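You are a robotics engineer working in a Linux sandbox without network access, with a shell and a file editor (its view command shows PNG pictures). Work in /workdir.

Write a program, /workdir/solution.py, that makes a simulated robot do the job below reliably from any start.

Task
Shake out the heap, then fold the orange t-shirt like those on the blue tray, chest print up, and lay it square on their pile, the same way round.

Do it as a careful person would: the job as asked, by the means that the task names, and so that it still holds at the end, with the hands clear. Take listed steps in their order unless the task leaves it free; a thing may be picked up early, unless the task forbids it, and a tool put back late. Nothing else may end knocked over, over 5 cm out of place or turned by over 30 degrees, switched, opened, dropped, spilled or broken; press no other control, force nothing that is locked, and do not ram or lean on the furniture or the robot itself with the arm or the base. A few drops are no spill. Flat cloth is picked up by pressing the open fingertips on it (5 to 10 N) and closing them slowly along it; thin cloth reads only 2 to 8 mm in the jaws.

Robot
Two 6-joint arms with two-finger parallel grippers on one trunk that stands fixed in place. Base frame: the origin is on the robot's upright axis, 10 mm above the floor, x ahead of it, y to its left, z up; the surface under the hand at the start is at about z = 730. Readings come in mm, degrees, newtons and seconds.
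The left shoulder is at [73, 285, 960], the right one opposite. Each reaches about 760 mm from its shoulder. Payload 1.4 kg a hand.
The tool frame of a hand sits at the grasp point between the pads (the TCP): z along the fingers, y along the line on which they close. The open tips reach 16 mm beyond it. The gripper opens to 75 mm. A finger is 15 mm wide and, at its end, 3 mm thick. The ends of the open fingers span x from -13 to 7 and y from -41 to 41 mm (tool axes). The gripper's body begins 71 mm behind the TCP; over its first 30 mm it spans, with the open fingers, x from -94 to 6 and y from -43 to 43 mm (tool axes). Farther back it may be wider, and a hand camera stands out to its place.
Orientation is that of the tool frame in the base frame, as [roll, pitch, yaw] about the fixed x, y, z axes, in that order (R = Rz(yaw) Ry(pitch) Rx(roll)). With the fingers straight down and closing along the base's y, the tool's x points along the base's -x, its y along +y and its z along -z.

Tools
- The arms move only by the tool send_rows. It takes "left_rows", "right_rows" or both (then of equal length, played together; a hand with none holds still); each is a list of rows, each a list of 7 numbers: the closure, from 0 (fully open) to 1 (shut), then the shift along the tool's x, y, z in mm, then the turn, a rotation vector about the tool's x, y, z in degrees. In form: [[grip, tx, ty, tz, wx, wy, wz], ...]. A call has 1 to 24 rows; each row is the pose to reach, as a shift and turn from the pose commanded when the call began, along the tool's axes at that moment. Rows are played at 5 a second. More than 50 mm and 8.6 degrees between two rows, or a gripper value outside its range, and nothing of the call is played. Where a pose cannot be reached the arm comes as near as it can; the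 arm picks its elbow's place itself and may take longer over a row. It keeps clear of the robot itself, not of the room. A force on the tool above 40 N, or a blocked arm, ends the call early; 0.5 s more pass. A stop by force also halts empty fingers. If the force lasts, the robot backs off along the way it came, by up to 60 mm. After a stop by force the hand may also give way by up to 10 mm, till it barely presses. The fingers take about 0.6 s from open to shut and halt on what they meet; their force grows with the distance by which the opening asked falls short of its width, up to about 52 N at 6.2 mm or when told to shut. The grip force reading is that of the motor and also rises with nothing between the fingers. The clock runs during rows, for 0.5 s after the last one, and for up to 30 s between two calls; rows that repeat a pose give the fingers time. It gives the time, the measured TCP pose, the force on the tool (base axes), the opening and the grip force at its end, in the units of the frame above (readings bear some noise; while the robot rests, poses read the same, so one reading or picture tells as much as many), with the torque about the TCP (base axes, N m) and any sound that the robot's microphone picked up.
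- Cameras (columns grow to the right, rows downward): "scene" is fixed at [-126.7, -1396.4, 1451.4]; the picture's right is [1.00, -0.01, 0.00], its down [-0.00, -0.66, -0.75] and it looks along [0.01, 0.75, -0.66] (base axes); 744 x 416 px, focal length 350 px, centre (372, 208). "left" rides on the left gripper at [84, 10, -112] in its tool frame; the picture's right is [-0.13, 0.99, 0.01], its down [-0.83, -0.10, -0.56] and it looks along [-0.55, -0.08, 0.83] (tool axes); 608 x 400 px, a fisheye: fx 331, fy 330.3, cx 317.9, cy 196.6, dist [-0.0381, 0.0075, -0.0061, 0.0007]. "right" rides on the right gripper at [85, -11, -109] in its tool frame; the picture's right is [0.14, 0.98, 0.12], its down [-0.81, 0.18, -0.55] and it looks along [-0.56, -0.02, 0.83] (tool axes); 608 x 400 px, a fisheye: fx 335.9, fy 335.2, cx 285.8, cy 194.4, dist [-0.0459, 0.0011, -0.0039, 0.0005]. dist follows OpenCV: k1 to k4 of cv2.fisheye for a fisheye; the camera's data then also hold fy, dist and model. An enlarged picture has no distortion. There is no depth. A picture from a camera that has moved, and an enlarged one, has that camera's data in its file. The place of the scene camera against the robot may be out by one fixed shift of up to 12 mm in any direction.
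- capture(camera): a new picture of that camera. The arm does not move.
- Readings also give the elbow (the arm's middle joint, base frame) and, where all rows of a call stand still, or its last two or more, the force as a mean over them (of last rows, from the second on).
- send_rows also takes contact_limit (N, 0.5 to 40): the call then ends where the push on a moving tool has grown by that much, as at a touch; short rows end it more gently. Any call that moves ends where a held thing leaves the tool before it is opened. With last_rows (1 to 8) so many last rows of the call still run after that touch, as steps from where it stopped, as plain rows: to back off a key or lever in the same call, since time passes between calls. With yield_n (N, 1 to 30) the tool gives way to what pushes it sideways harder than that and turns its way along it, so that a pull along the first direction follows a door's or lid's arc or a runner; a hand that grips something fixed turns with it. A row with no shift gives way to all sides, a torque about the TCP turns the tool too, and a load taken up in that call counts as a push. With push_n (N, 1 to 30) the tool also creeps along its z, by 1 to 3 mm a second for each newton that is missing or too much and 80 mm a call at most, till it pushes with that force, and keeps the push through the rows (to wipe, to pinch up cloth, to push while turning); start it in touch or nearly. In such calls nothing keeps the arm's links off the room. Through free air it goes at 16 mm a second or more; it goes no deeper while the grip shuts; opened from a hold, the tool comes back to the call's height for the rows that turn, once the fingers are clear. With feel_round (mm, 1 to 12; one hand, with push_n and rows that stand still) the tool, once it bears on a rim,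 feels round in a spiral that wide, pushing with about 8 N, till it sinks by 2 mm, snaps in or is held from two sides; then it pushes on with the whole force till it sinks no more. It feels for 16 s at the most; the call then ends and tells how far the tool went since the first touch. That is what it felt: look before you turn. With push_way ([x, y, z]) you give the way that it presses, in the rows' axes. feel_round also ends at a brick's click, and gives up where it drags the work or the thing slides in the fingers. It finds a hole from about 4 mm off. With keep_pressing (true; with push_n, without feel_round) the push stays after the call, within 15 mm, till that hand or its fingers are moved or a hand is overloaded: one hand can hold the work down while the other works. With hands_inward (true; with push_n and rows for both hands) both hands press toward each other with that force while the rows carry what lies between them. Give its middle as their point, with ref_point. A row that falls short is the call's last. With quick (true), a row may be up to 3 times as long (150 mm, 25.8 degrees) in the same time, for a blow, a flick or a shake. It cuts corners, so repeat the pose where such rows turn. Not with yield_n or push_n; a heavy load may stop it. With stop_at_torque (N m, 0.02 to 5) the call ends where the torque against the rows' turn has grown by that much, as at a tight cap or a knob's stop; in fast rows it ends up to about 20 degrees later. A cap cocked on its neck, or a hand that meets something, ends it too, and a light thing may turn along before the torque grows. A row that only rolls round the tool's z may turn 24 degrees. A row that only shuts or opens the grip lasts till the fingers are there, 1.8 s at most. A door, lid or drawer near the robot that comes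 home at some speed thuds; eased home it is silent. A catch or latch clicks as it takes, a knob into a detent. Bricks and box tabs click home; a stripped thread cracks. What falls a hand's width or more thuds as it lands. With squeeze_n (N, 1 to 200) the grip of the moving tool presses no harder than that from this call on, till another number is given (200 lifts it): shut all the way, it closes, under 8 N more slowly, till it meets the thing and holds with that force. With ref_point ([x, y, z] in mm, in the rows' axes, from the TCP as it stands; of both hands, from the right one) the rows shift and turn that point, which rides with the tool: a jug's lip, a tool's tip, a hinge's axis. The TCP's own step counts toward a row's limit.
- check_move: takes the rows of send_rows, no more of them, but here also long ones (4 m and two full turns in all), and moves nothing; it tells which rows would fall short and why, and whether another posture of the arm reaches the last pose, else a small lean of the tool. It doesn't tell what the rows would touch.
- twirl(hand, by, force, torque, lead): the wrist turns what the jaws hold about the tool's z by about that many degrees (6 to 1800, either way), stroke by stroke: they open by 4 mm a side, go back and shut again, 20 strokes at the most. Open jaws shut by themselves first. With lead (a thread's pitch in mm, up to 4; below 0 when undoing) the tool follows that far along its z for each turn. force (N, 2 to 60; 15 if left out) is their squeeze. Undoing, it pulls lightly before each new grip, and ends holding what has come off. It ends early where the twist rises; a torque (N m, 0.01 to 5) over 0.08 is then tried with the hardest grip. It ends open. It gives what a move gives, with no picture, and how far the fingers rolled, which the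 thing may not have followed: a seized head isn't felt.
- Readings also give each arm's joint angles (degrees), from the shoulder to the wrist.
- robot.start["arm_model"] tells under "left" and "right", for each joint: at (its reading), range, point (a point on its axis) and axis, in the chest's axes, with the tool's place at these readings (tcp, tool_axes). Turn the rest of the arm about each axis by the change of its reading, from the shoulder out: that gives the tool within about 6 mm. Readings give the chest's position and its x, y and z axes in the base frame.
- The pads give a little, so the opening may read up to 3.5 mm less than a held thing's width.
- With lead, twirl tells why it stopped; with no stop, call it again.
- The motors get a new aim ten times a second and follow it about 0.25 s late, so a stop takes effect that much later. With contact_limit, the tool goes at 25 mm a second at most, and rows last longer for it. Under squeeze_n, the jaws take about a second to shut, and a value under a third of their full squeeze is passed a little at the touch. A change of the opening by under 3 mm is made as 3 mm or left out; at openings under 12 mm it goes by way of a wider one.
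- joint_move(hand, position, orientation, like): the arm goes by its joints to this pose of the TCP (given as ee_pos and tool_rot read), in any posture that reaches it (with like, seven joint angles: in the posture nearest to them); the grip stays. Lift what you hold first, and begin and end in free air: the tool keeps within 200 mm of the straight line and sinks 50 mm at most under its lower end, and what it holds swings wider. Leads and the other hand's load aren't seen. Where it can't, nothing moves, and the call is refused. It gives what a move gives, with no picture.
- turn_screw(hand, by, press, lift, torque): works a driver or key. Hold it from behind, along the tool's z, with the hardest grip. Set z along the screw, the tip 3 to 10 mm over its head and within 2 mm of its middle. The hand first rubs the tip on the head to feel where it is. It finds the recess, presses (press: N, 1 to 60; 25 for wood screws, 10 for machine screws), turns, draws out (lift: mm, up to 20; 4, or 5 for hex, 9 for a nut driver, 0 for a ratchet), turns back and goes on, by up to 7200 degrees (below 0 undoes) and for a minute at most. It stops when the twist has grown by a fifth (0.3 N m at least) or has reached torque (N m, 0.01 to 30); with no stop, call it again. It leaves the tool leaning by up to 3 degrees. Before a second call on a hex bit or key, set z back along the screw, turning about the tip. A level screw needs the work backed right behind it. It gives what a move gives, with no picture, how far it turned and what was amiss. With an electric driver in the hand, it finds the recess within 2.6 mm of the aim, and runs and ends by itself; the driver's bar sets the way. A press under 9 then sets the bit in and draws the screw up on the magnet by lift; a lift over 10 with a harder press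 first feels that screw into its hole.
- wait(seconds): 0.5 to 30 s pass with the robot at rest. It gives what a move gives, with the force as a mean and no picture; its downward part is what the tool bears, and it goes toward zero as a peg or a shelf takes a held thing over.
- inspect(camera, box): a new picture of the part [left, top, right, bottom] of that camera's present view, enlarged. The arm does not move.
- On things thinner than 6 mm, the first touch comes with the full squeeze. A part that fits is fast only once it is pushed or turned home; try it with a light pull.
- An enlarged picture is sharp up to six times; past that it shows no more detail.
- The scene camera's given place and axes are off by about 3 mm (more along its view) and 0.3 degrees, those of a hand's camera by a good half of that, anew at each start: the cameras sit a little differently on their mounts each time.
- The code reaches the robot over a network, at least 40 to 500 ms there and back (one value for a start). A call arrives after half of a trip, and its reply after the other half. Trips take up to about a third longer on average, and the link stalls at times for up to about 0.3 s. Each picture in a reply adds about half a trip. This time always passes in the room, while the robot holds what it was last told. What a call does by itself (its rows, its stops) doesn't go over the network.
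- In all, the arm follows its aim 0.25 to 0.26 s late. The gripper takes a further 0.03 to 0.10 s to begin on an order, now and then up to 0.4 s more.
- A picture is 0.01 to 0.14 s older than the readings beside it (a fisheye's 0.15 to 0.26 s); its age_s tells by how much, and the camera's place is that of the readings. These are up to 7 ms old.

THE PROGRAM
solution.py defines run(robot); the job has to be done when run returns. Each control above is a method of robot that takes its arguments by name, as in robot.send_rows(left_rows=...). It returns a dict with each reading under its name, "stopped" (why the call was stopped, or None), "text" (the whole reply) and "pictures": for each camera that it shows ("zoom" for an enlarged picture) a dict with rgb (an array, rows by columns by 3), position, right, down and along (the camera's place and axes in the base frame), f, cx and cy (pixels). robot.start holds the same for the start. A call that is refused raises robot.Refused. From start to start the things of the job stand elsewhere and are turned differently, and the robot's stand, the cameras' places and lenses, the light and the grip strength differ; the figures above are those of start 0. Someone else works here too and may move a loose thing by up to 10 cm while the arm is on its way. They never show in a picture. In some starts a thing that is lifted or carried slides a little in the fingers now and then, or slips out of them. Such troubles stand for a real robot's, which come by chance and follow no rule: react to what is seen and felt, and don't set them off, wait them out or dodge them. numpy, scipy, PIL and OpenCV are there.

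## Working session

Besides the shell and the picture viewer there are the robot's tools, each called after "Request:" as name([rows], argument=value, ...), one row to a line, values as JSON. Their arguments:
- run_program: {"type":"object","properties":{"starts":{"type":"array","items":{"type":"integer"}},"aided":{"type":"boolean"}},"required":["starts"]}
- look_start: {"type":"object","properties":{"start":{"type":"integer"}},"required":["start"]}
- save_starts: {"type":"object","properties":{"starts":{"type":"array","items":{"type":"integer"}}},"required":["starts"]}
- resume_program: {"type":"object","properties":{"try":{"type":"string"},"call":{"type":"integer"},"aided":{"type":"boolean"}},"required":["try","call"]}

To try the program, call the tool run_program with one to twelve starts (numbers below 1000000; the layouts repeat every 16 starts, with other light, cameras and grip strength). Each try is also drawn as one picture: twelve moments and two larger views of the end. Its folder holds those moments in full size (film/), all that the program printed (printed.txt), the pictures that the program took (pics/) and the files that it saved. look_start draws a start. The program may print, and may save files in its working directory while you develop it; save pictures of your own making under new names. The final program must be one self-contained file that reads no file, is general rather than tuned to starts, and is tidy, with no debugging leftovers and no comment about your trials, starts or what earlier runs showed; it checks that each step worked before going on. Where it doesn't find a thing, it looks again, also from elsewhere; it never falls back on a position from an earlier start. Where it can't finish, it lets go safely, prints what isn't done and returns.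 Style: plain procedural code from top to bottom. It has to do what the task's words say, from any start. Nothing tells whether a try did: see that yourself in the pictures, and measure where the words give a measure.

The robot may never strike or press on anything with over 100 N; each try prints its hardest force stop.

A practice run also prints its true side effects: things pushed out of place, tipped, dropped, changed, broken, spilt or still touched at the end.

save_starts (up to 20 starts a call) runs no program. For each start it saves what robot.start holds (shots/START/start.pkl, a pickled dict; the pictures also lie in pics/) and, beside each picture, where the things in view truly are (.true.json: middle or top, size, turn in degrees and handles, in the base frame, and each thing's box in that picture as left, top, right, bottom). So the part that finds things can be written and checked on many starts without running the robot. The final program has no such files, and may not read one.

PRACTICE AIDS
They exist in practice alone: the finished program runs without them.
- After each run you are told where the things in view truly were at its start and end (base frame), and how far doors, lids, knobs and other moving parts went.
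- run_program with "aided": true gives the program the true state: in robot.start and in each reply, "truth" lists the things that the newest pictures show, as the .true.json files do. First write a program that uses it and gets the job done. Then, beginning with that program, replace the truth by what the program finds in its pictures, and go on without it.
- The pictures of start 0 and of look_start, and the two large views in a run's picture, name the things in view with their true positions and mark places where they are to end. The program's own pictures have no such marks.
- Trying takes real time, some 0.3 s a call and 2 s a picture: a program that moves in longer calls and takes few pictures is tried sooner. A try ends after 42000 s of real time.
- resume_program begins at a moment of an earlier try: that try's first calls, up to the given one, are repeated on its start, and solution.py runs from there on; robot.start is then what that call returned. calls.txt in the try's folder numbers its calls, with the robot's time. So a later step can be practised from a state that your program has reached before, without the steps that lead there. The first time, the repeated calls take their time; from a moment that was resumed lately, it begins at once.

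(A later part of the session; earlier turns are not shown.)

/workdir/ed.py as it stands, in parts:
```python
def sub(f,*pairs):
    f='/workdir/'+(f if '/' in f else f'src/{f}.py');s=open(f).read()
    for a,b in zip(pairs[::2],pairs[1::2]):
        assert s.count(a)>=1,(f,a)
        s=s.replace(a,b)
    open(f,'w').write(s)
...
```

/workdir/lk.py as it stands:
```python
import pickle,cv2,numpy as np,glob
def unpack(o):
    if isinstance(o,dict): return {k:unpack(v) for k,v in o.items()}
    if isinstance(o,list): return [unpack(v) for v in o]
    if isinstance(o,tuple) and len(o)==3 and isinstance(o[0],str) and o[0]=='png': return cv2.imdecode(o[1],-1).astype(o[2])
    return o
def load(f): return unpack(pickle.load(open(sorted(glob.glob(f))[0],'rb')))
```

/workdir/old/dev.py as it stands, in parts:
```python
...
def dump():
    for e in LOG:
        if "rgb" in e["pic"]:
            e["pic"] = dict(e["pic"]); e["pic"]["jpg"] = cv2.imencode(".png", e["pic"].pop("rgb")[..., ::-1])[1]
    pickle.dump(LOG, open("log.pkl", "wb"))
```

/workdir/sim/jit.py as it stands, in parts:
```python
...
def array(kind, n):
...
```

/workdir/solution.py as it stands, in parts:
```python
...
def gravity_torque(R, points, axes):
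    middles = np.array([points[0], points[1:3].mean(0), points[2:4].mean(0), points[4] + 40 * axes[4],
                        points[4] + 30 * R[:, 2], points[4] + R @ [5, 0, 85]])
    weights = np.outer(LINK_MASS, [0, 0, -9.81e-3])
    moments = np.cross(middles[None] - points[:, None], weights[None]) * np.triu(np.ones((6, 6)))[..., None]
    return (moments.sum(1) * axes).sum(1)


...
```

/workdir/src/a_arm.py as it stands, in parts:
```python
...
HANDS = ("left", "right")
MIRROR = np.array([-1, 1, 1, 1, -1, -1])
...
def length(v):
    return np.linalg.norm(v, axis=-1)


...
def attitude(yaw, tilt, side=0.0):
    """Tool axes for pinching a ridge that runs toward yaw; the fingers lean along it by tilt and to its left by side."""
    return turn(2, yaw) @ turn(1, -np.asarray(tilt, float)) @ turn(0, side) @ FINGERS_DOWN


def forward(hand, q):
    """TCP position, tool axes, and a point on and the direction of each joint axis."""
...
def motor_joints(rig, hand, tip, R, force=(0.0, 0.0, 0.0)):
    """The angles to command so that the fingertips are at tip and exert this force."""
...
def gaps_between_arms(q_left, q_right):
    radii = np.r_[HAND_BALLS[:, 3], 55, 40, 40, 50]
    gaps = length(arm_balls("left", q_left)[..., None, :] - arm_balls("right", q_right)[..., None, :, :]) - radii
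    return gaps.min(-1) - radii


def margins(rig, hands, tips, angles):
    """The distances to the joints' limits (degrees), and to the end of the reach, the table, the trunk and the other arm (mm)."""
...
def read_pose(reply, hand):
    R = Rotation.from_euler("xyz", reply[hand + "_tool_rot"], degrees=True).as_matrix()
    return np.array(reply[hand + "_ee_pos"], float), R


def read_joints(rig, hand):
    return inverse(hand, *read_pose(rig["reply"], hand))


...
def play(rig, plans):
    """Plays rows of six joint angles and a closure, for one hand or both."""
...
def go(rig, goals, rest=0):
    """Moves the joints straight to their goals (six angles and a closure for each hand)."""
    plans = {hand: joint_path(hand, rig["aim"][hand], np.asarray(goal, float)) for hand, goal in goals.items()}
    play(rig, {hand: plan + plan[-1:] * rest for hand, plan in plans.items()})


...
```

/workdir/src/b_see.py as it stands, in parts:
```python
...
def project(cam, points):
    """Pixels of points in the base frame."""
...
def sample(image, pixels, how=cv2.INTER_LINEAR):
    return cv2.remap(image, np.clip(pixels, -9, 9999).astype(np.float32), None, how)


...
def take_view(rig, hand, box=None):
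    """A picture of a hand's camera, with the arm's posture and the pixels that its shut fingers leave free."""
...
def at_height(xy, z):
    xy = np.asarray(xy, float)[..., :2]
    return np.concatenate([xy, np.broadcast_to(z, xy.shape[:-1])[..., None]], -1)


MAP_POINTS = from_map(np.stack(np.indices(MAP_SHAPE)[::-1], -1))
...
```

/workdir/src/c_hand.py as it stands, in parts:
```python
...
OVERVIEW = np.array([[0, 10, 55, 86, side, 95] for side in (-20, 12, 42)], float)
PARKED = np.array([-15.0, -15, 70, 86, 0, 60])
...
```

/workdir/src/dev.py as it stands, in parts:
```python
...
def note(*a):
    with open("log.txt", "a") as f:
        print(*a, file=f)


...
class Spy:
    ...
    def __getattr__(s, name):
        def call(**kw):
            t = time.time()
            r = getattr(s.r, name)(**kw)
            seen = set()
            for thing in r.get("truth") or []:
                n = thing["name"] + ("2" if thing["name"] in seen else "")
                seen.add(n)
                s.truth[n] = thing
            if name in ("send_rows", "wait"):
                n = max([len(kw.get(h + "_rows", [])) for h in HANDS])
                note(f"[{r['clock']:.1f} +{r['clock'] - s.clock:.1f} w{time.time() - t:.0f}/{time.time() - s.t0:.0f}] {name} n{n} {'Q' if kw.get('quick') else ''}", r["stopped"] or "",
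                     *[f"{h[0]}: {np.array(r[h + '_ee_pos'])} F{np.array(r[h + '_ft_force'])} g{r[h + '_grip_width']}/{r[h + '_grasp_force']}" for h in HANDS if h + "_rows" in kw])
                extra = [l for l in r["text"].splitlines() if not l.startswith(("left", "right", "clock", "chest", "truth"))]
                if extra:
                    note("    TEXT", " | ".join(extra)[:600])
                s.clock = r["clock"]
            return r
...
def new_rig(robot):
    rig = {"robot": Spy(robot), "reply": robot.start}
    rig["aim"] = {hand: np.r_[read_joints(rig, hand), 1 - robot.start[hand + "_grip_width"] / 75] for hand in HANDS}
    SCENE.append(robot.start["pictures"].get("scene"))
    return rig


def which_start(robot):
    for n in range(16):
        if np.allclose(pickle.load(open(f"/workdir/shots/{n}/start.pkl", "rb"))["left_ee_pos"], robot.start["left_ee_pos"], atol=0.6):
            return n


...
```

View /workdir/v/m.jpg

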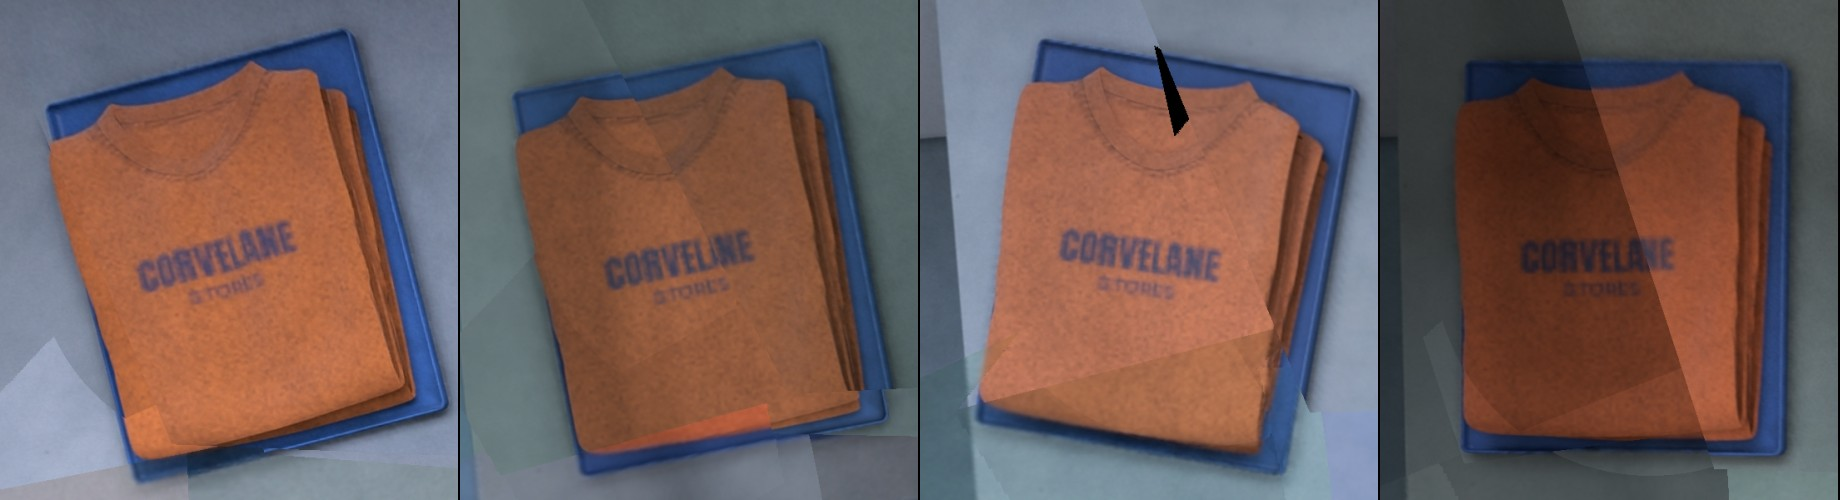

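```bash
cd /workdir && mkdir -p old/v3 && cp src/*.py old/v3/ && python3 - <<'E'
from ed import *
sub('dev','if not l.startswith(("left", "right", "clock", "chest", "truth"))','if not l.startswith(("left_", "right_", "clock", "chest", "truth"))')
E
cat > src/e5.py <<'E'


def run(robot):
    import sys
    sys.path.insert(0, "/workdir")
    import lk
    rig = new_rig(robot)
    n = which_start(robot)
    rig.update({k: v for k, v in lk.load(f"/workdir/runs/008_start{n}/k00_rig.pkl").items() if k not in ("aim", "reply")})
    data = []
    rng = np.random.default_rng(n)
    def rec(tag):
        data.append((tag, {h: (rig["aim"][h].copy(), read_joints(rig, h), rig["reply"][h + "_joint angles"]) for h in HANDS}))
    rec("start")
    for q in OVERVIEW:
        go(rig, {"left": np.r_[q * MIRROR, 1], "right": np.r_[q, 1]}, rest=1); rec("nosync")
    for q in OVERVIEW[::-1][1:]:
        go(rig, {"left": np.r_[q * MIRROR, 1], "right": np.r_[q, 1]}, rest=1); rec("nosync")
    for hand in HANDS:
        p, R = forward(hand, rig["aim"][hand])[:2]
        try:
            rig["reply"] = robot.joint_move(hand=hand, position=p.tolist(), orientation=Rotation.from_matrix(R).as_euler("xyz", degrees=True).tolist(), like=list(rig["reply"][hand + "_joint angles"]))
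            note("JM", rig["reply"]["text"][:1200])
        except Exception as e:
            note("JM refused", e)
    rec("sync")
    for k in range(40):
        goals = {}
        for hand, s in zip(HANDS, (1, -1)):
            while True:
                tip = np.array([rng.uniform(300, 700), s * rng.uniform(170, 500), rig["table_z"] + rng.uniform(230, 300)])
                ang = np.array([rng.uniform(-90, 90), rng.uniform(-10, 50), rng.uniform(-40, 40)])
                if margins(rig, [hand], tip[None], ang[None]).min() > 6:
                    break
            goals[hand] = np.r_[motor_joints(rig, hand, tip, attitude(*ang)), 1]
        try:
            go(rig, goals); rec("big")
            if k % 2:
                play(rig, {h: [rig["aim"][h]] * 2 for h in HANDS}); rec("rest")
            play(rig, {h: [rig["aim"][h] + np.r_[rng.uniform(-2.5, 2.5, 6), 0]] for h in HANDS}); rec("small")
        except Trouble as t:
            note("TROUBLE", t); break
    pickle.dump(data, open("fr.pkl", "wb"))
    go(rig, {"left": np.r_[PARKED * MIRROR, 0.3], "right": np.r_[PARKED, 0.3]})
    for last in (0.78, 0.82, 0.86, 0.9):
        for wiggle in (0, 1):
            note("GRIP", last, wiggle)
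            c = np.r_[0.3, 0.3, np.linspace(0.3, last, 5), 1, 1]
            d = np.r_[0, 1, 0, 1, 0, 1, 0, wiggle, 0] * 0.3
            play(rig, {h: [np.r_[rig["aim"][h][:6] + e, g] for e, g in zip(d, c)] for h in HANDS})
E
./build.sh src/a_arm.py src/b_see.py src/c_hand.py src/d_find.py src/e_unfold.py src/f_fold.py src/dev.py src/e5.py
```

```text
(no output)
```

Request:
run_program(starts=[1,3,4,6,9,0], aided=true)

```text
start 1: the program ran to its end; ended at 172 s after 116 calls; force stops 0; side effects: none; picture: runs/011_start1/film.png
truly, at the start (base frame, mm): orange t-shirt middle [434.0, -290.0, 774.0], its own corners (two of the hem, then the upper outer ends) [[516.0, -186.0, 735.0], [496.0, -222.0, 735.0], [382.0, -182.0, 739.0], [437.0, -193.0, 735.0]], the middle of its top edge [401.0, -361.0, 760.0], 15% lying open
truly, at the end (base frame, mm): orange t-shirt middle [434.0, -290.0, 774.0], its own corners (two of the hem, then the upper outer ends) [[516.0, -186.0, 735.0], [496.0, -222.0, 735.0], [382.0, -182.0, 739.0], [437.0, -193.0, 735.0]], the middle of its top edge [401.0, -361.0, 760.0], 15% lying open

start 3: the program ran to its end; ended at 170 s after 116 calls; force stops 0; side effects: none; picture: runs/011_start3/film.png
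truly, at the start (base frame, mm): orange t-shirt middle [482.0, -255.0, 774.0], its own corners (two of the hem, then the upper outer ends) [[535.0, -164.0, 733.0], [521.0, -200.0, 733.0], [372.0, -214.0, 733.0], [468.0, -172.0, 732.0]], the middle of its top edge [465.0, -318.0, 756.0], 13% lying open; folded orange t-shirt middle [478.0, 383.0, 763.0]; folded orange t-shirt middle [474.0, 376.0, 744.0]; shirt tray middle [479.0, 379.0, 737.0], turned -79.0 degrees
truly, at the end (base frame, mm): orange t-shirt middle [482.0, -255.0, 774.0], its own corners (two of the hem, then the upper outer ends) [[535.0, -164.0, 733.0], [521.0, -200.0, 733.0], [372.0, -214.0, 733.0], [468.0, -172.0, 732.0]], the middle of its top edge [465.0, -318.0, 756.0], 13% lying open

start 4: the program ran to its end; ended at 166 s after 116 calls; force stops 0; side effects: none; picture: runs/011_start4/film.png
truly, at the start (base frame, mm): orange t-shirt middle [501.0, -322.0, 776.0], its own corners (two of the hem, then the upper outer ends) [[457.0, -378.0, 735.0], [474.0, -330.0, 735.0], [590.0, -371.0, 740.0], [442.0, -411.0, 735.0]], the middle of its top edge [418.0, -236.0, 737.0], 13% lying open
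truly, at the end (base frame, mm): orange t-shirt middle [501.0, -322.0, 776.0], its own corners (two of the hem, then the upper outer ends) [[457.0, -378.0, 735.0], [474.0, -330.0, 735.0], [590.0, -371.0, 740.0], [442.0, -411.0, 735.0]], the middle of its top edge [418.0, -236.0, 737.0], 13% lying open

start 6: the program ran to its end; ended at 214 s after 116 calls; force stops 0; side effects: none; picture: runs/011_start6/film.png
truly, at the start (base frame, mm): orange t-shirt middle [499.0, -289.0, 779.0], its own corners (two of the hem, then the upper outer ends) [[580.0, -201.0, 743.0], [562.0, -234.0, 743.0], [434.0, -186.0, 771.0], [498.0, -181.0, 742.0]], the middle of its top edge [444.0, -344.0, 789.0], 15% lying open
truly, at the end (base frame, mm): orange t-shirt middle [499.0, -289.0, 779.0], its own corners (two of the hem, then the upper outer ends) [[580.0, -201.0, 743.0], [562.0, -234.0, 743.0], [434.0, -186.0, 771.0], [498.0, -181.0, 742.0]], the middle of its top edge [444.0, -344.0, 789.0], 15% lying open

start 9: the program ran to its end; ended at 205 s after 116 calls; force stops 0; side effects: none; picture: runs/011_start9/film.png
truly, at the start (base frame, mm): orange t-shirt middle [453.0, -256.0, 781.0], its own corners (two of the hem, then the upper outer ends) [[406.0, -385.0, 736.0], [435.0, -336.0, 736.0], [514.0, -352.0, 736.0], [457.0, -337.0, 757.0]], the middle of its top edge [470.0, -202.0, 767.0], 14% lying open; folded orange t-shirt middle [522.0, 402.0, 767.0]; folded orange t-shirt middle [517.0, 396.0, 748.0]; shirt tray middle [522.0, 398.0, 740.0], turned -90.0 degrees
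truly, at the end (base frame, mm): orange t-shirt middle [453.0, -256.0, 781.0], its own corners (two of the hem, then the upper outer ends) [[406.0, -385.0, 736.0], [435.0, -336.0, 736.0], [514.0, -352.0, 736.0], [457.0, -337.0, 757.0]], the middle of its top edge [470.0, -202.0, 767.0], 14% lying open

start 0: the program ran to its end; ended at 176 s after 116 calls; force stops 0; side effects: none; picture: runs/011_start0/film.png
truly, at the start (base frame, mm): orange t-shirt middle [479.0, -250.0, 769.0], its own corners (two of the hem, then the upper outer ends) [[434.0, -151.0, 739.0], [470.0, -196.0, 732.0], [372.0, -171.0, 738.0], [547.0, -155.0, 731.0]], the middle of its top edge [469.0, -351.0, 735.0], 13% lying open
truly, at the end (base frame, mm): orange t-shirt middle [479.0, -250.0, 769.0], its own corners (two of the hem, then the upper outer ends) [[434.0, -151.0, 739.0], [470.0, -196.0, 732.0], [372.0, -171.0, 738.0], [547.0, -155.0, 731.0]], the middle of its top edge [469.0, -351.0, 735.0], 13% lying open
```

```bash
cd /workdir && grep -A3 JM runs/011_start1/log.txt | cut -c1-200 | head -8; grep -h -A2 GRIP runs/011_start*/log.txt | grep -o 'GRIP.*\|+[0-9.]* w\| g[0-9./]*' | paste -sd' ' | sed 's/GRIP 0.78 0/\n/g; s/GRIP//g' ; grep -h TEXT runs/011_start*/log.txt | sort | uniq -c | cut -c1-300| head; python3 - <<'E'
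import pickle,numpy as np
import solution as S
np.set_printoptions(precision=2,suppress=True,linewidth=200)
for n in (1,3,4,6,9,0):
    D=pickle.load(open(f'runs/011_start{n}/fr.pkl','rb'))
    for h in S.HANDS:
        A=np.array([d[h][0][:6] for t,d in D]);R=np.array([d[h][1] for t,d in D]);T=np.array([t for t,d in D])
        e=(R-A)[1:];s=np.sign(A[1:]-R[:-1]);big=np.abs(A[1:]-R[:-1])>3;T=T[1:]
        G=np.array([S.gravity_torque(*S.forward(h,q)[1:]) for q in R[1:]])
        out=[]
        for j in range(6):
            m=(T=='big')&big[:,j];X=np.c_[np.ones(m.sum()),s[m,j]];c=np.linalg.lstsq(X,e[m,j],rcond=None)[0];out.append([*c,(e[m,j]-X@c).std()])
        out=np.array(out);pe=np.array([S.forward(h,r)[0]-S.forward(h,a)[0] for a,r in zip(A[1:],R[1:])])
        print(n,h[0],'bias',out[:,0],'fric',out[:,1],'res',out[:,2],'pos',pe[T=='big'].mean(0).round(),pe[T=='big'].std(0).round(),pe[T=='nosync'].mean(0).round())
E
```

```text
JM clock: 9.3
left_ee_pos: [447.7, 315.4, 1166.4]
left_tool_rot: [-147.6, 14.5, -75.5]
left_ft_force: [1.1, 0.2, 0.1]
--
JM clock: 10.1
left_ee_pos: [447.7, 315.4, 1166.3]
left_tool_rot: [-147.6, 14.5, -75.5]

 +2.8 w  g0.0/40.8  g0.0/39.9  0.78 1 +2.8 w  g0.0/39.7  g0.0/36.1  0.82 0 +3.2 w  g0.0/40.0  g0.0/39.6  0.82 1 +2.9 w  g0.0/35.0  g0.0/35.7  0.86 0 +2.9 w  g0.0/35.7  g0.0/38.1  0.86 1 +2.8 w  g0.0/40.0  g0.0/40.1  0.9 0 +3.2 w  g0.0/35.3  g0.0/34.9  0.9 1 +2.8 w  g0.0/40.0  g0.0/39.6 
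 +2.9 w  g0.0/40.7  g0.0/40.9  0.78 1 +2.8 w  g0.0/39.9  g0.0/40.7  0.82 0 +3.2 w  g0.0/41.1  g0.0/41.4  0.82 1 +2.8 w  g0.0/41.0  g0.0/40.3  0.86 0 +3.4 w  g0.0/40.6  g0.0/40.6  0.86 1 +2.8 w  g0.0/38.7  g0.0/41.3  0.9 0 +3.1 w  g0.0/38.6  g0.0/36.1  0.9 1 +3.0 w  g0.0/41.0  g0.0/40.6 
 +2.8 w  g0.0/42.2  g0.0/38.1  0.78 1 +2.8 w  g0.0/41.3  g0.0/41.6  0.82 0 +2.9 w  g0.0/38.8  g0.0/41.7  0.82 1 +2.8 w  g0.0/39.7  g0.0/42.2  0.86 0 +3.1 w  g0.0/41.7  g0.0/41.7  0.86 1 +2.8 w  g0.0/37.3  g0.0/41.6  0.9 0 +2.9 w  g0.0/38.7  g0.0/41.8  0.9 1 +3.2 w  g0.0/38.6  g0.0/41.4 
 +2.5 w  g0.0/40.4  g0.0/40.0  0.78 1 +2.6 w  g0.0/41.9  g0.0/40.1  0.82 0 +2.9 w  g0.0/40.2  g0.0/42.4  0.82 1 +2.8 w  g0.0/37.6  g0.0/41.1  0.86 0 +3.2 w  g0.0/42.4  g0.0/36.7  0.86 1 +2.8 w  g0.0/37.3  g0.0/42.1  0.9 0 +2.9 w  g0.0/42.7  g0.0/42.4  0.9 1 +2.8 w  g0.0/39.1  g0.0/42.1 
 +3.1 w  g0.0/44.7  g0.0/41.9  0.78 1 +3.2 w  g0.0/40.4  g0.0/44.8  0.82 0 +3.6 w  g0.0/40.1  g0.0/40.3  0.82 1 +3.2 w  g0.0/42.3  g0.0/45.1  0.86 0 +3.8 w  g0.0/42.2  g0.0/39.0  0.86 1 +3.1 w  g0.0/44.6  g0.0/44.7  0.9 0 +3.3 w  g0.0/44.2  g0.0/44.1  0.9 1 +3.2 w  g0.0/39.6  g0.0/45.0 
 +3.3 w  g0.0/42.7  g0.0/38.8  0.78 1 +3.0 w  g0.0/39.3  g0.0/43.1  0.82 0 +3.5 w  g0.0/41.9  g0.0/41.4  0.82 1 +2.9 w  g0.0/43.3  g0.0/43.1  0.86 0 +3.4 w  g0.0/41.2  g0.0/43.1  0.86 1 +3.0 w  g0.0/43.0  g0.0/42.5  0.9 0 +3.4 w  g0.0/43.5  g0.0/43.8  0.9 1 +3.1 w  g0.0/41.3  g0.0/43.6
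      1     TEXT left joints allow a turn about the tool's z of: [0.0, -20.0] | right joints allow a turn about the tool's z of: [20.0, -10.0]
      2     TEXT left joints allow a turn about the tool's z of: [0.0, -240.0] | right joints allow a turn about the tool's z of: [100.0, -150.0]
      1     TEXT left joints allow a turn about the tool's z of: [0.0, -240.0] | right joints allow a turn about the tool's z of: [90.0, -150.0]
     26     TEXT left joints allow a turn about the tool's z of: [10.0, -20.0] | right joints allow a turn about the tool's z of: [20.0, -10.0]
      2     TEXT left joints allow a turn about the tool's z of: [10.0, -20.0] | right joints allow a turn about the tool's z of: [20.0, -20.0]
      3     TEXT left joints allow a turn about the tool's z of: [10.0, -220.0] | right joints allow a turn about the tool's z of: [180.0, -60.0]
      2     TEXT left joints allow a turn about the tool's z of: [10.0, -30.0] | right joints allow a turn about the tool's z of: [90.0, -150.0]
      2     TEXT left joints allow a turn about the tool's z of: [100.0, -130.0] | right joints allow a turn about the tool's z of: [130.0, -110.0]
      2     TEXT left joints allow a turn about the tool's z of: [100.0, -130.0] | right joints allow a turn about the tool's z of: [130.0, -120.0]
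      3     TEXT left joints allow a turn about the tool's z of: [100.0, -130.0] | right joints allow a turn about the tool's z of: [180.0, -60.0]
1 l bias [ 0.02  0.07  0.12 -0.14 -0.   -0.  ] fric [-0.02 -0.38 -0.27 -0.21 -0.23 -0.16] res [0.17 0.28 0.43 0.41 0.18 0.24] pos [ 0.  0. -1.] [1. 1. 2.] [ 3.  0. -0.]
1 r bias [ 0.05 -0.11  0.21  0.01 -0.06  0.1 ] fric [-0.16 -0.34 -0.26 -0.23 -0.28 -0.18] res [0.32 0.25 0.47 0.36 0.23 0.27] pos [-0.  0. -0.] [1. 2. 1.] [ 0.  0. -1.]
3 l bias [-0.03 -0.    0.1  -0.12  0.02 -0.02] fric [-0.11 -0.32 -0.35 -0.3  -0.23 -0.19] res [0.25 0.47 0.67 0.41 0.17 0.26] pos [ 0. -0. -0.] [2. 1. 2.] [ 1. -1. -1.]
3 r bias [ 0.02 -0.01  0.1  -0.09  0.01  0.04] fric [-0.06 -0.24 -0.26 -0.24 -0.19 -0.21] res [0.22 0.28 0.53 0.4  0.2  0.2 ] pos [ 0. -0. -0.] [2. 1. 2.] [ 0. -1. -2.]
4 l bias [ 0.02  0.08  0.04 -0.08 -0.04  0.01] fric [-0.12 -0.26 -0.32 -0.39 -0.25 -0.21] res [0.25 0.44 0.74 0.47 0.16 0.23] pos [ 0.  0. -1.] [2. 2. 2.] [-1.  1. -0.]
4 r bias [-0.05 -0.08  0.17 -0.09  0.02 -0.08] fric [-0.1  -0.26 -0.2  -0.11 -0.19 -0.2 ] res [0.21 0.39 0.74 0.38 0.16 0.22] pos [-0. -0. -0.] [2. 1. 2.] [-0. -0.  1.]
6 l bias [ 0.07  0.05  0.02 -0.05 -0.04  0.01] fric [-0.1  -0.26 -0.15 -0.21 -0.21 -0.23] res [0.25 0.34 0.64 0.47 0.17 0.26] pos [ 0.  0. -0.] [2. 2. 2.] [1. 1. 0.]
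6 r bias [ 0.02  0.14 -0.13  0.   -0.02 -0.01] fric [-0.17 -0.35 -0.32 -0.27 -0.21 -0.18] res [0.23 0.33 0.55 0.41 0.18 0.2 ] pos [ 0. -0. -0.] [2. 2. 2.] [ 2. -0.  0.]
9 l bias [ 0.03 -0.13  0.15 -0.12 -0.01  0.  ] fric [-0.09 -0.38 -0.32 -0.31 -0.2  -0.18] res [0.34 0.39 0.74 0.45 0.25 0.28] pos [-1. -0. -0.] [2. 2. 2.] [-1.  0.  1.]
9 r bias [-0.04  0.08 -0.01  0.    0.02 -0.04] fric [-0.1  -0.31 -0.22 -0.12 -0.19 -0.28] res [0.34 0.4  0.46 0.36 0.2  0.34] pos [ 0.  0. -0.] [2. 2. 2.] [ 2.  2. -2.]
0 l bias [-0.09  0.03  0.   -0.07  0.01 -0.02] fric [-0.09 -0.37 -0.31 -0.16 -0.13 -0.27] res [0.27 0.43 0.85 0.46 0.17 0.3 ] pos [ 0. -1.  0.] [2. 2. 2.] [-0. -1.  1.]
0 r bias [-0.01  0.04  0.01  0.03 -0.   -0.01] fric [-0.09 -0.37 -0.38 -0.07 -0.26 -0.2 ] res [0.21 0.39 0.76 0.53 0.15 0.22] pos [-0. -0. -1.] [2. 2. 2.] [-0. -2.  0.]
```

```bash
cd /workdir && for n in 0 1 3 4 6 9; do echo -n "$n: "; grep 'send_rows n13 ' runs/008_start$n/log.txt | grep -v ' 11[0-9][0-9]\.' | grep -o '[lr]: \| g[0-9./]*' | paste -sd '' | sed 's/:  g/ /g; s/\([0-9]\)\([lr]\)/\1 \2/g'; done; grep -h TEXT runs/011_start*/log.txt | sed 's/[a-z]* joints allow a turn about the tool.s z of: \[[^]]*\]//g' | sort | uniq -c; sed -n 1,200p sim/cloth.py | grep -n "^def \|^[A-Z_, ]* = " | cut -c1-190
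```

```text
0: r 7.0/19.6 l 2.2/51.9 r 4.1/19.2 l 50.0/0.0 r 50.0/0.1 l 3.7/9.2 r 0.0/39.6
1: r 4.4/52.9 l 4.6/52.8 r 4.0/53.7 r 2.9/14.6 l 6.1/15.1 r 3.8/52.6 r 4.0/20.2 l 4.0/11.8 r 4.8/53.1 l 3.8/11.4 r 3.8/53.0 r 0.0/40.7 r 2.3/53.3
3: r 4.2/5.8 l 4.2/16.6 r 4.7/35.5 l 49.9/0.2 r 49.4/0.2 l 4.2/18.8 r 4.7/54.1 r 4.4/5.2 l 6.8/34.2 r 4.4/14.5 l 3.9/13.6 r 3.6/13.4
4: r 0.0/42.4 r 6.8/25.0 l 7.8/54.3 r 6.8/24.8 r 3.7/19.6 l 49.9/0.1 r 50.5/0.0 l 4.7/9.0 r 3.1/52.6 l 4.3/9.1 r 4.0/14.6 l 2.8/55.6 r 2.8/9.9
6: r 5.2/57.7 r 4.5/57.6 l 7.3/27.5 r 3.8/58.0 l 4.5/58.2 r 3.8/22.9 l 2.8/57.6 r 3.1/58.5
9: r 3.6/14.9 l 4.7/55.5 r 4.3/56.1 l 4.7/55.8 r 4.0/18.0 r 7.6/26.5 l 4.7/55.9 r 4.3/10.9 l 5.0/55.8 r 4.0/15.3
    684     TEXT  | 
5:STEP, DT, SUB, THICK = env('STEP', 20), env('DT', 0.0005), int(env('SUB', 4)), env('THICK', 3.5)
6:MARG, REC, EXC, VM, HOR = env('MARG', 1.2), env('REC', .3), env('EXC', .1), env('VM', 1), env('HOR', 1)
7:FRAME = DT * SUB
10:def make_mesh():
29:            T = Delaunay(p).simplices
30:            T = T[inside(p[T].mean(1)) > 1]
52:UV, TRI, PANEL = make_mesh()          # u to the right seen from the front, v down, side
53:FLAT = np.c_[UV[:, 0], -UV[:, 1], UV[:, 2] * THICK / 2]
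61:EDGE = np.array(sorted(ed, key=lambda e: (col[e], e)))
62:HINGE = np.array([[*e, ed[e][0][1], ed[e][1][1]] for e in map(tuple, EDGE) if len(ed[e]) == 2 and PANEL[ed[e][0][0]] == PANEL[ed[e][1][0]]])
63:NV, NT, NE, NH = len(UV), len(TRI), len(EDGE), len(HINGE)
65:VAREA = area(*TRI.T).sum() / NV
66:MASS = 0.24 / NV
68:REST, INV, PLD, PMU = array('v', FLAT), array('f', np.ones(NV)), array('f', NV), array('f', NV)
69:EA, EB, EL = array('i', EDGE[:, 0]), array('i', EDGE[:, 1]), array('f', np.linalg.norm(FLAT[EDGE[:, 0]] - FLAT[EDGE[:, 1]], axis=1))
70:TA, TB, TC = (array('i', TRI[:, k]) for k in range(3))
71:HI, HK = array('i', HINGE), array('f', NH)
72:MV = array('v', UV * [1, 1, 100]); MT = array('v', np.c_[UV[TRI, :2].mean(1), PANEL * 100]); ME = array('v', np.c_[UV[EDGE, :2].mean(1), np.sign(UV[EDGE, 2].sum(1)) * 100])
73:PAR = array('f', 16)      # 0 drag, 1 damp, 2 cloth mu, 3 horizon, 4 compression
74:MEANV, CNT = array('v', 2), array('i', 16)   # 0 vt, 1 ee, 2 contacts, 3 gripped, 4 boxes
75:LO, HIGH = array('v', NE), array('v', NE)
76:CAP, MAXC = 512, 150000
77:CELL, CELLN = array('i', 8192 * CAP), array('i', 8192)
78:VT, EE, CI = array('i', 4 * MAXC), array('i', 4 * MAXC), array('i', 8 * MAXC)
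79:VTW, EEW = array('f', MAXC), array('f', MAXC)
80:CN, CW, CM, CH = array('v', 2 * MAXC), array('v', 2 * MAXC), array('v', 2 * MAXC), array('f', 2 * MAXC)
81:GI, GV, GF = array('i', 400), array('v', 400), array('v', 400)
82:BOX = array('v', 40)
85:def material(bend=env('BEND', 17), drag=env('DRAG', 0.6), damp=env('DAMP', 0.3), mu=env('MU', 0.45)):
92:GRAV, EX, EY, EZ = (0., 0., -9810., 0.), (1., 0., 0., 0.), (0., 1., 0., 0.), (0., 0., 1., 0.)
96:def forces():
136:def substep():
176:def near_vt():
194:def near_ee():
```

```bash
cd /workdir && export OMP_NUM_THREADS=1 && python3 - <<'E'
import pickle,glob
for n in (0,1,3,4,6,9):
    o=[]
    for f in sorted(glob.glob(f'runs/008_start{n}/k*_look.pkl')):
        t=pickle.load(open(f,'rb'))['truth'];o.append((t['orange t-shirt']['centre'][:2],t['shirt tray']['centre'][:2]+[t['shirt tray']['yaw']]))
    print(n,[a for a,b in o[:2]],[b for i,(a,b) in enumerate(o) if i==0 or b!=o[i-1][1]])
E
python3 - <<'E'
# coverage of the overview for all camera mounts
import sys;sys.path.insert(0,'/workdir')
import pickle,numpy as np,cv2,solution as S
from lk import *
rig=load('runs/008_start6/k00_rig.pkl')
class R:
    def capture(s,camera):
        h=camera;cam=dict(st['pictures'][h]);(p0,R0),(p,Rr)=S.read_pose(st,h),S.read_pose(rig['reply'],h)
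        cam['position']=p+Rr@R0.T@(cam['position']-p0)
        for a in('right','down','along'):cam[a]=Rr@R0.T@cam[a]
        return dict(pictures={h:cam})
rig['robot']=R();P=S.at_height(S.MAP_POINTS[::4,::4],740.);want=(P[...,0]>190)&(P[...,0]<830)&(np.abs(P[...,1])<660)
for name,O in dict(old=S.OVERVIEW,a=[[0,10,55,86,-20,95],[0,22,45,80,12,95],[0,10,55,86,42,95]],b=[[-8,10,55,86,-20,95],[0,20,45,86,5,95],[12,10,55,86,32,95]],c=[[-15,10,55,86,-10,95],[0,24,45,86,5,95],[20,10,55,86,25,95]],d=[[-15,12,60,86,-10,80],[0,26,42,86,5,95],[22,12,60,86,20,112]]).items():
    out=[]
    for n in range(0,16,2):
        st=pickle.load(open(f'shots/{n}/start.pkl','rb'));best=np.zeros(P.shape[:2])
        for q in np.array(O,float):
            for h,m in zip(S.HANDS,(S.MIRROR,1)):
                p,Rr=S.forward(h,q*m)[:2];rig['reply']={h+'_ee_pos':p,h+'_tool_rot':S.Rotation.from_matrix(Rr).as_euler('xyz',degrees=True)}
                v=S.take_view(rig,h);c=v['cam'];best=np.maximum(best,(S.sample(v['free'],S.project(c,P),0)>0)*(c['position'][2]-740)/S.length(P-c['position']))
                if n==0 and h=='right':print('   ',c['position'].round(),c['along'].round(2),p.round(),S.gaps_between_arms(q*S.MIRROR,q).min().round())
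        out.append(int((want&(best==0)).sum()))
    print(name,out,best[want].mean().round(3))
E
```

```text
0 [[479.0, -250.0], [554.0, -69.0]] [[495.0, 426.0, -95.0], [477.0, 409.0, -103.0], [493.0, 430.0, -97.0]]
1 [[434.0, -290.0], [446.0, -196.0]] [[514.0, 347.0, -76.0], [514.0, 346.0, -76.0]]
3 [[482.0, -255.0], [457.0, -160.0]] [[479.0, 379.0, -79.0]]
4 [[501.0, -322.0], [501.0, -322.0]] [[520.0, 352.0, -82.0], [506.0, 341.0, -87.0], [489.0, 368.0, -88.0]]
6 [[499.0, -289.0], [479.0, -115.0]] [[504.0, 409.0, -100.0]]
9 [[453.0, -256.0], [500.0, -189.0]] [[522.0, 398.0, -90.0], [495.0, 375.0, -101.0], [514.0, 399.0, -94.0]]
    [ 406. -196. 1226.] [ 0.2 -0.8 -0.5] [ 445. -315. 1165.] 342.0
    [ 372. -159. 1287.] [ 0.4 -0.4 -0.8] [ 436. -222. 1181.] 271.0
    [ 336. -164. 1352.] [ 0.4  0.1 -0.9] [ 407. -156. 1233.] 277.0
old [0, 0, 0, 277, 342, 0, 169, 141] 0.855
    [ 406. -196. 1226.] [ 0.2 -0.8 -0.5] [ 445. -315. 1165.] 342.0
    [ 437. -159. 1269.] [ 0.5 -0.4 -0.8] [ 508. -222. 1167.] 271.0
    [ 336. -164. 1352.] [ 0.4  0.1 -0.9] [ 407. -156. 1233.] 277.0
a [0, 0, 38, 465, 264, 0, 101, 147] 0.861
    [ 417. -245. 1226.] [ 0.1 -0.8 -0.5] [ 439. -369. 1165.] 443.0
    [ 425. -164. 1261.] [ 0.4 -0.5 -0.8] [ 485. -242. 1162.] 280.0
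    [ 312. -101. 1331.] [ 0.4  0.1 -0.9] [ 385. -103. 1212.] 150.0
b [8, 0, 90, 498, 561, 151, 416, 416] 0.853
    [ 416. -272. 1243.] [ 0.1 -0.8 -0.7] [ 436. -386. 1165.] 499.0
    [ 445. -164. 1236.] [ 0.3 -0.5 -0.8] [ 498. -242. 1133.] 280.0
    [ 290.  -64. 1316.] [ 0.5 -0.  -0.9] [ 366.  -71. 1200.] 72.0
c [0, 0, 1, 258, 312, 18, 221, 164] 0.874
    [ 394. -270. 1196.] [ 0.1 -0.8 -0.6] [ 425. -383. 1121.] 491.0
    [ 453. -164. 1236.] [ 0.3 -0.5 -0.8] [ 507. -242. 1134.] 280.0
    [ 339.  -38. 1286.] [ 0.2 -0.1 -1. ] [ 382.  -67. 1157.] 27.0
d [0, 0, 4, 95, 94, 19, 22, 92] 0.871
```

```bash
cd /workdir && export OMP_NUM_THREADS=1 && python3 - <<'E'
import pickle,itertools,numpy as np,cv2,solution as S
from lk import *
rig=load('runs/008_start6/k00_rig.pkl')
class R:
    def capture(s,camera):
        h=camera;cam=dict(st['pictures'][h]);(p0,R0),(p,Rr)=S.read_pose(st,h),S.read_pose(rig['reply'],h)
        cam['position']=p+Rr@R0.T@(cam['position']-p0)
        for a in('right','down','along'):cam[a]=Rr@R0.T@cam[a]
        return dict(pictures={h:cam})
rig['robot']=R();P=S.at_height(S.MAP_POINTS[135:455:6,30:690:6],740.)
Q=[np.array([a,b,c,d,e,f],float) for a in(-15,0,15) for b,c,d in((10,55,86),(25,42,86),(-5,70,86)) for e,f in((-20,95),(0,95),(20,95),(42,95),(0,60),(20,60),(-10,-95),(-30,-95),(10,-95),(0,0))]
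Q=[q for q in Q if S.gaps_between_arms(q*S.MIRROR,q).min()>60]
W=np.zeros((len(Q),16)+P.shape[:2],np.float32)
for n in range(16):
    st=pickle.load(open(f'shots/{n}/start.pkl','rb'))
    print(n,[(S.read_pose(st,h)[1].T@st['pictures'][h]['along']).round(2).tolist() for h in S.HANDS],end=';')
    for i,q in enumerate(Q):
        for h,m in zip(S.HANDS,(S.MIRROR,1)):
            p,Rr=S.forward(h,q*m)[:2];rig['reply']={h+'_ee_pos':p,h+'_tool_rot':S.Rotation.from_matrix(Rr).as_euler('xyz',degrees=True)}
            v=S.take_view(rig,h);c=v['cam'];W[i,n]=np.maximum(W[i,n],(S.sample(v['free'],S.project(c,P),0)>0)*(c['position'][2]-740)/S.length(P-c['position']))
print()
def sc(ix):
    b=W[list(ix)].max(0);return b.mean()-20*(b==0).mean(),(b==0).sum(),b.mean()
for pool in([i for i,q in enumerate(Q) if q[5]>50],range(len(Q))):
  for k in(3,4):
    ix=list(pool)[:k]
    for _ in range(3):
        for j in range(k):ix[j]=max(pool,key=lambda i:sc(ix[:j]+[i]+ix[j+1:])[0])
    print(sc(ix),[Q[i].tolist() for i in ix],[S.forward('right',Q[i])[0].round().tolist() for i in ix])
E
```

```text
0 [[-0.55, -0.08, 0.83], [-0.56, -0.02, 0.83]];1 [[-0.62, -0.07, 0.78], [-0.58, 0.12, 0.81]];2 [[-0.57, -0.1, 0.82], [-0.54, 0.03, 0.84]];3 [[-0.62, -0.01, 0.79], [-0.59, 0.1, 0.8]];4 [[-0.55, -0.1, 0.83], [-0.58, 0.03, 0.81]];5 [[-0.6, -0.03, 0.8], [-0.57, 0.12, 0.81]];6 [[-0.59, -0.11, 0.8], [-0.65, 0.12, 0.75]];7 [[-0.61, -0.07, 0.79], [-0.59, 0.01, 0.8]];8 [[-0.61, -0.1, 0.79], [-0.65, 0.07, 0.76]];9 [[-0.55, -0.02, 0.84], [-0.61, 0.04, 0.79]];10 [[-0.62, -0.05, 0.78], [-0.56, 0.0, 0.83]];11 [[-0.56, 0.01, 0.83], [-0.6, 0.07, 0.8]];12 [[-0.62, -0.06, 0.79], [-0.6, 0.1, 0.79]];13 [[-0.54, -0.08, 0.84], [-0.62, 0.06, 0.78]];14 [[-0.61, -0.0, 0.79], [-0.64, 0.08, 0.77]];15 [[-0.65, -0.08, 0.76],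 [-0.66, 0.06, 0.75]];
(np.float64(0.8933164808485243), np.int64(33), np.float32(0.9002609)) [[0.0, 25.0, 42.0, 86.0, 42.0, 95.0], [-15.0, 10.0, 55.0, 86.0, 0.0, 95.0], [-15.0, 25.0, 42.0, 86.0, 20.0, 95.0]] [[473.0, -156.0, 1202.0], [441.0, -356.0, 1170.0], [505.0, -318.0, 1160.0]]
(np.float64(0.9051896929740906), np.int64(0), np.float32(0.9051897)) [[-15.0, -5.0, 70.0, 86.0, 0.0, 95.0], [-15.0, 25.0, 42.0, 86.0, 0.0, 95.0], [-15.0, 25.0, 42.0, 86.0, 20.0, 95.0], [0.0, 25.0, 42.0, 86.0, 42.0, 95.0]] [[374.0, -339.0, 1173.0], [502.0, -373.0, 1138.0], [505.0, -318.0, 1160.0], [473.0, -156.0, 1202.0]]
(np.float64(0.9298483063074876), np.int64(2), np.float32(0.9302692)) [[0.0, 25.0, 42.0, 86.0, 42.0, 95.0], [-15.0, 10.0, 55.0, 86.0, -30.0, -95.0], [15.0, 25.0, 42.0, 86.0, -30.0, -95.0]] [[473.0, -156.0, 1202.0], [377.0, -511.0, 1208.0], [503.0, -307.0, 1177.0]]
(np.float64(0.9404307533594896), np.int64(2), np.float32(0.9408516)) [[-15.0, 10.0, 55.0, 86.0, -30.0, -95.0], [15.0, 25.0, 42.0, 86.0, -30.0, -95.0], [0.0, -5.0, 70.0, 86.0, 42.0, 95.0], [0.0, 25.0, 42.0, 86.0, 20.0, 95.0]] [[377.0, -511.0, 1208.0], [503.0, -307.0, 1177.0], [338.0, -156.0, 1236.0], [495.0, -202.0, 1160.0]]
```

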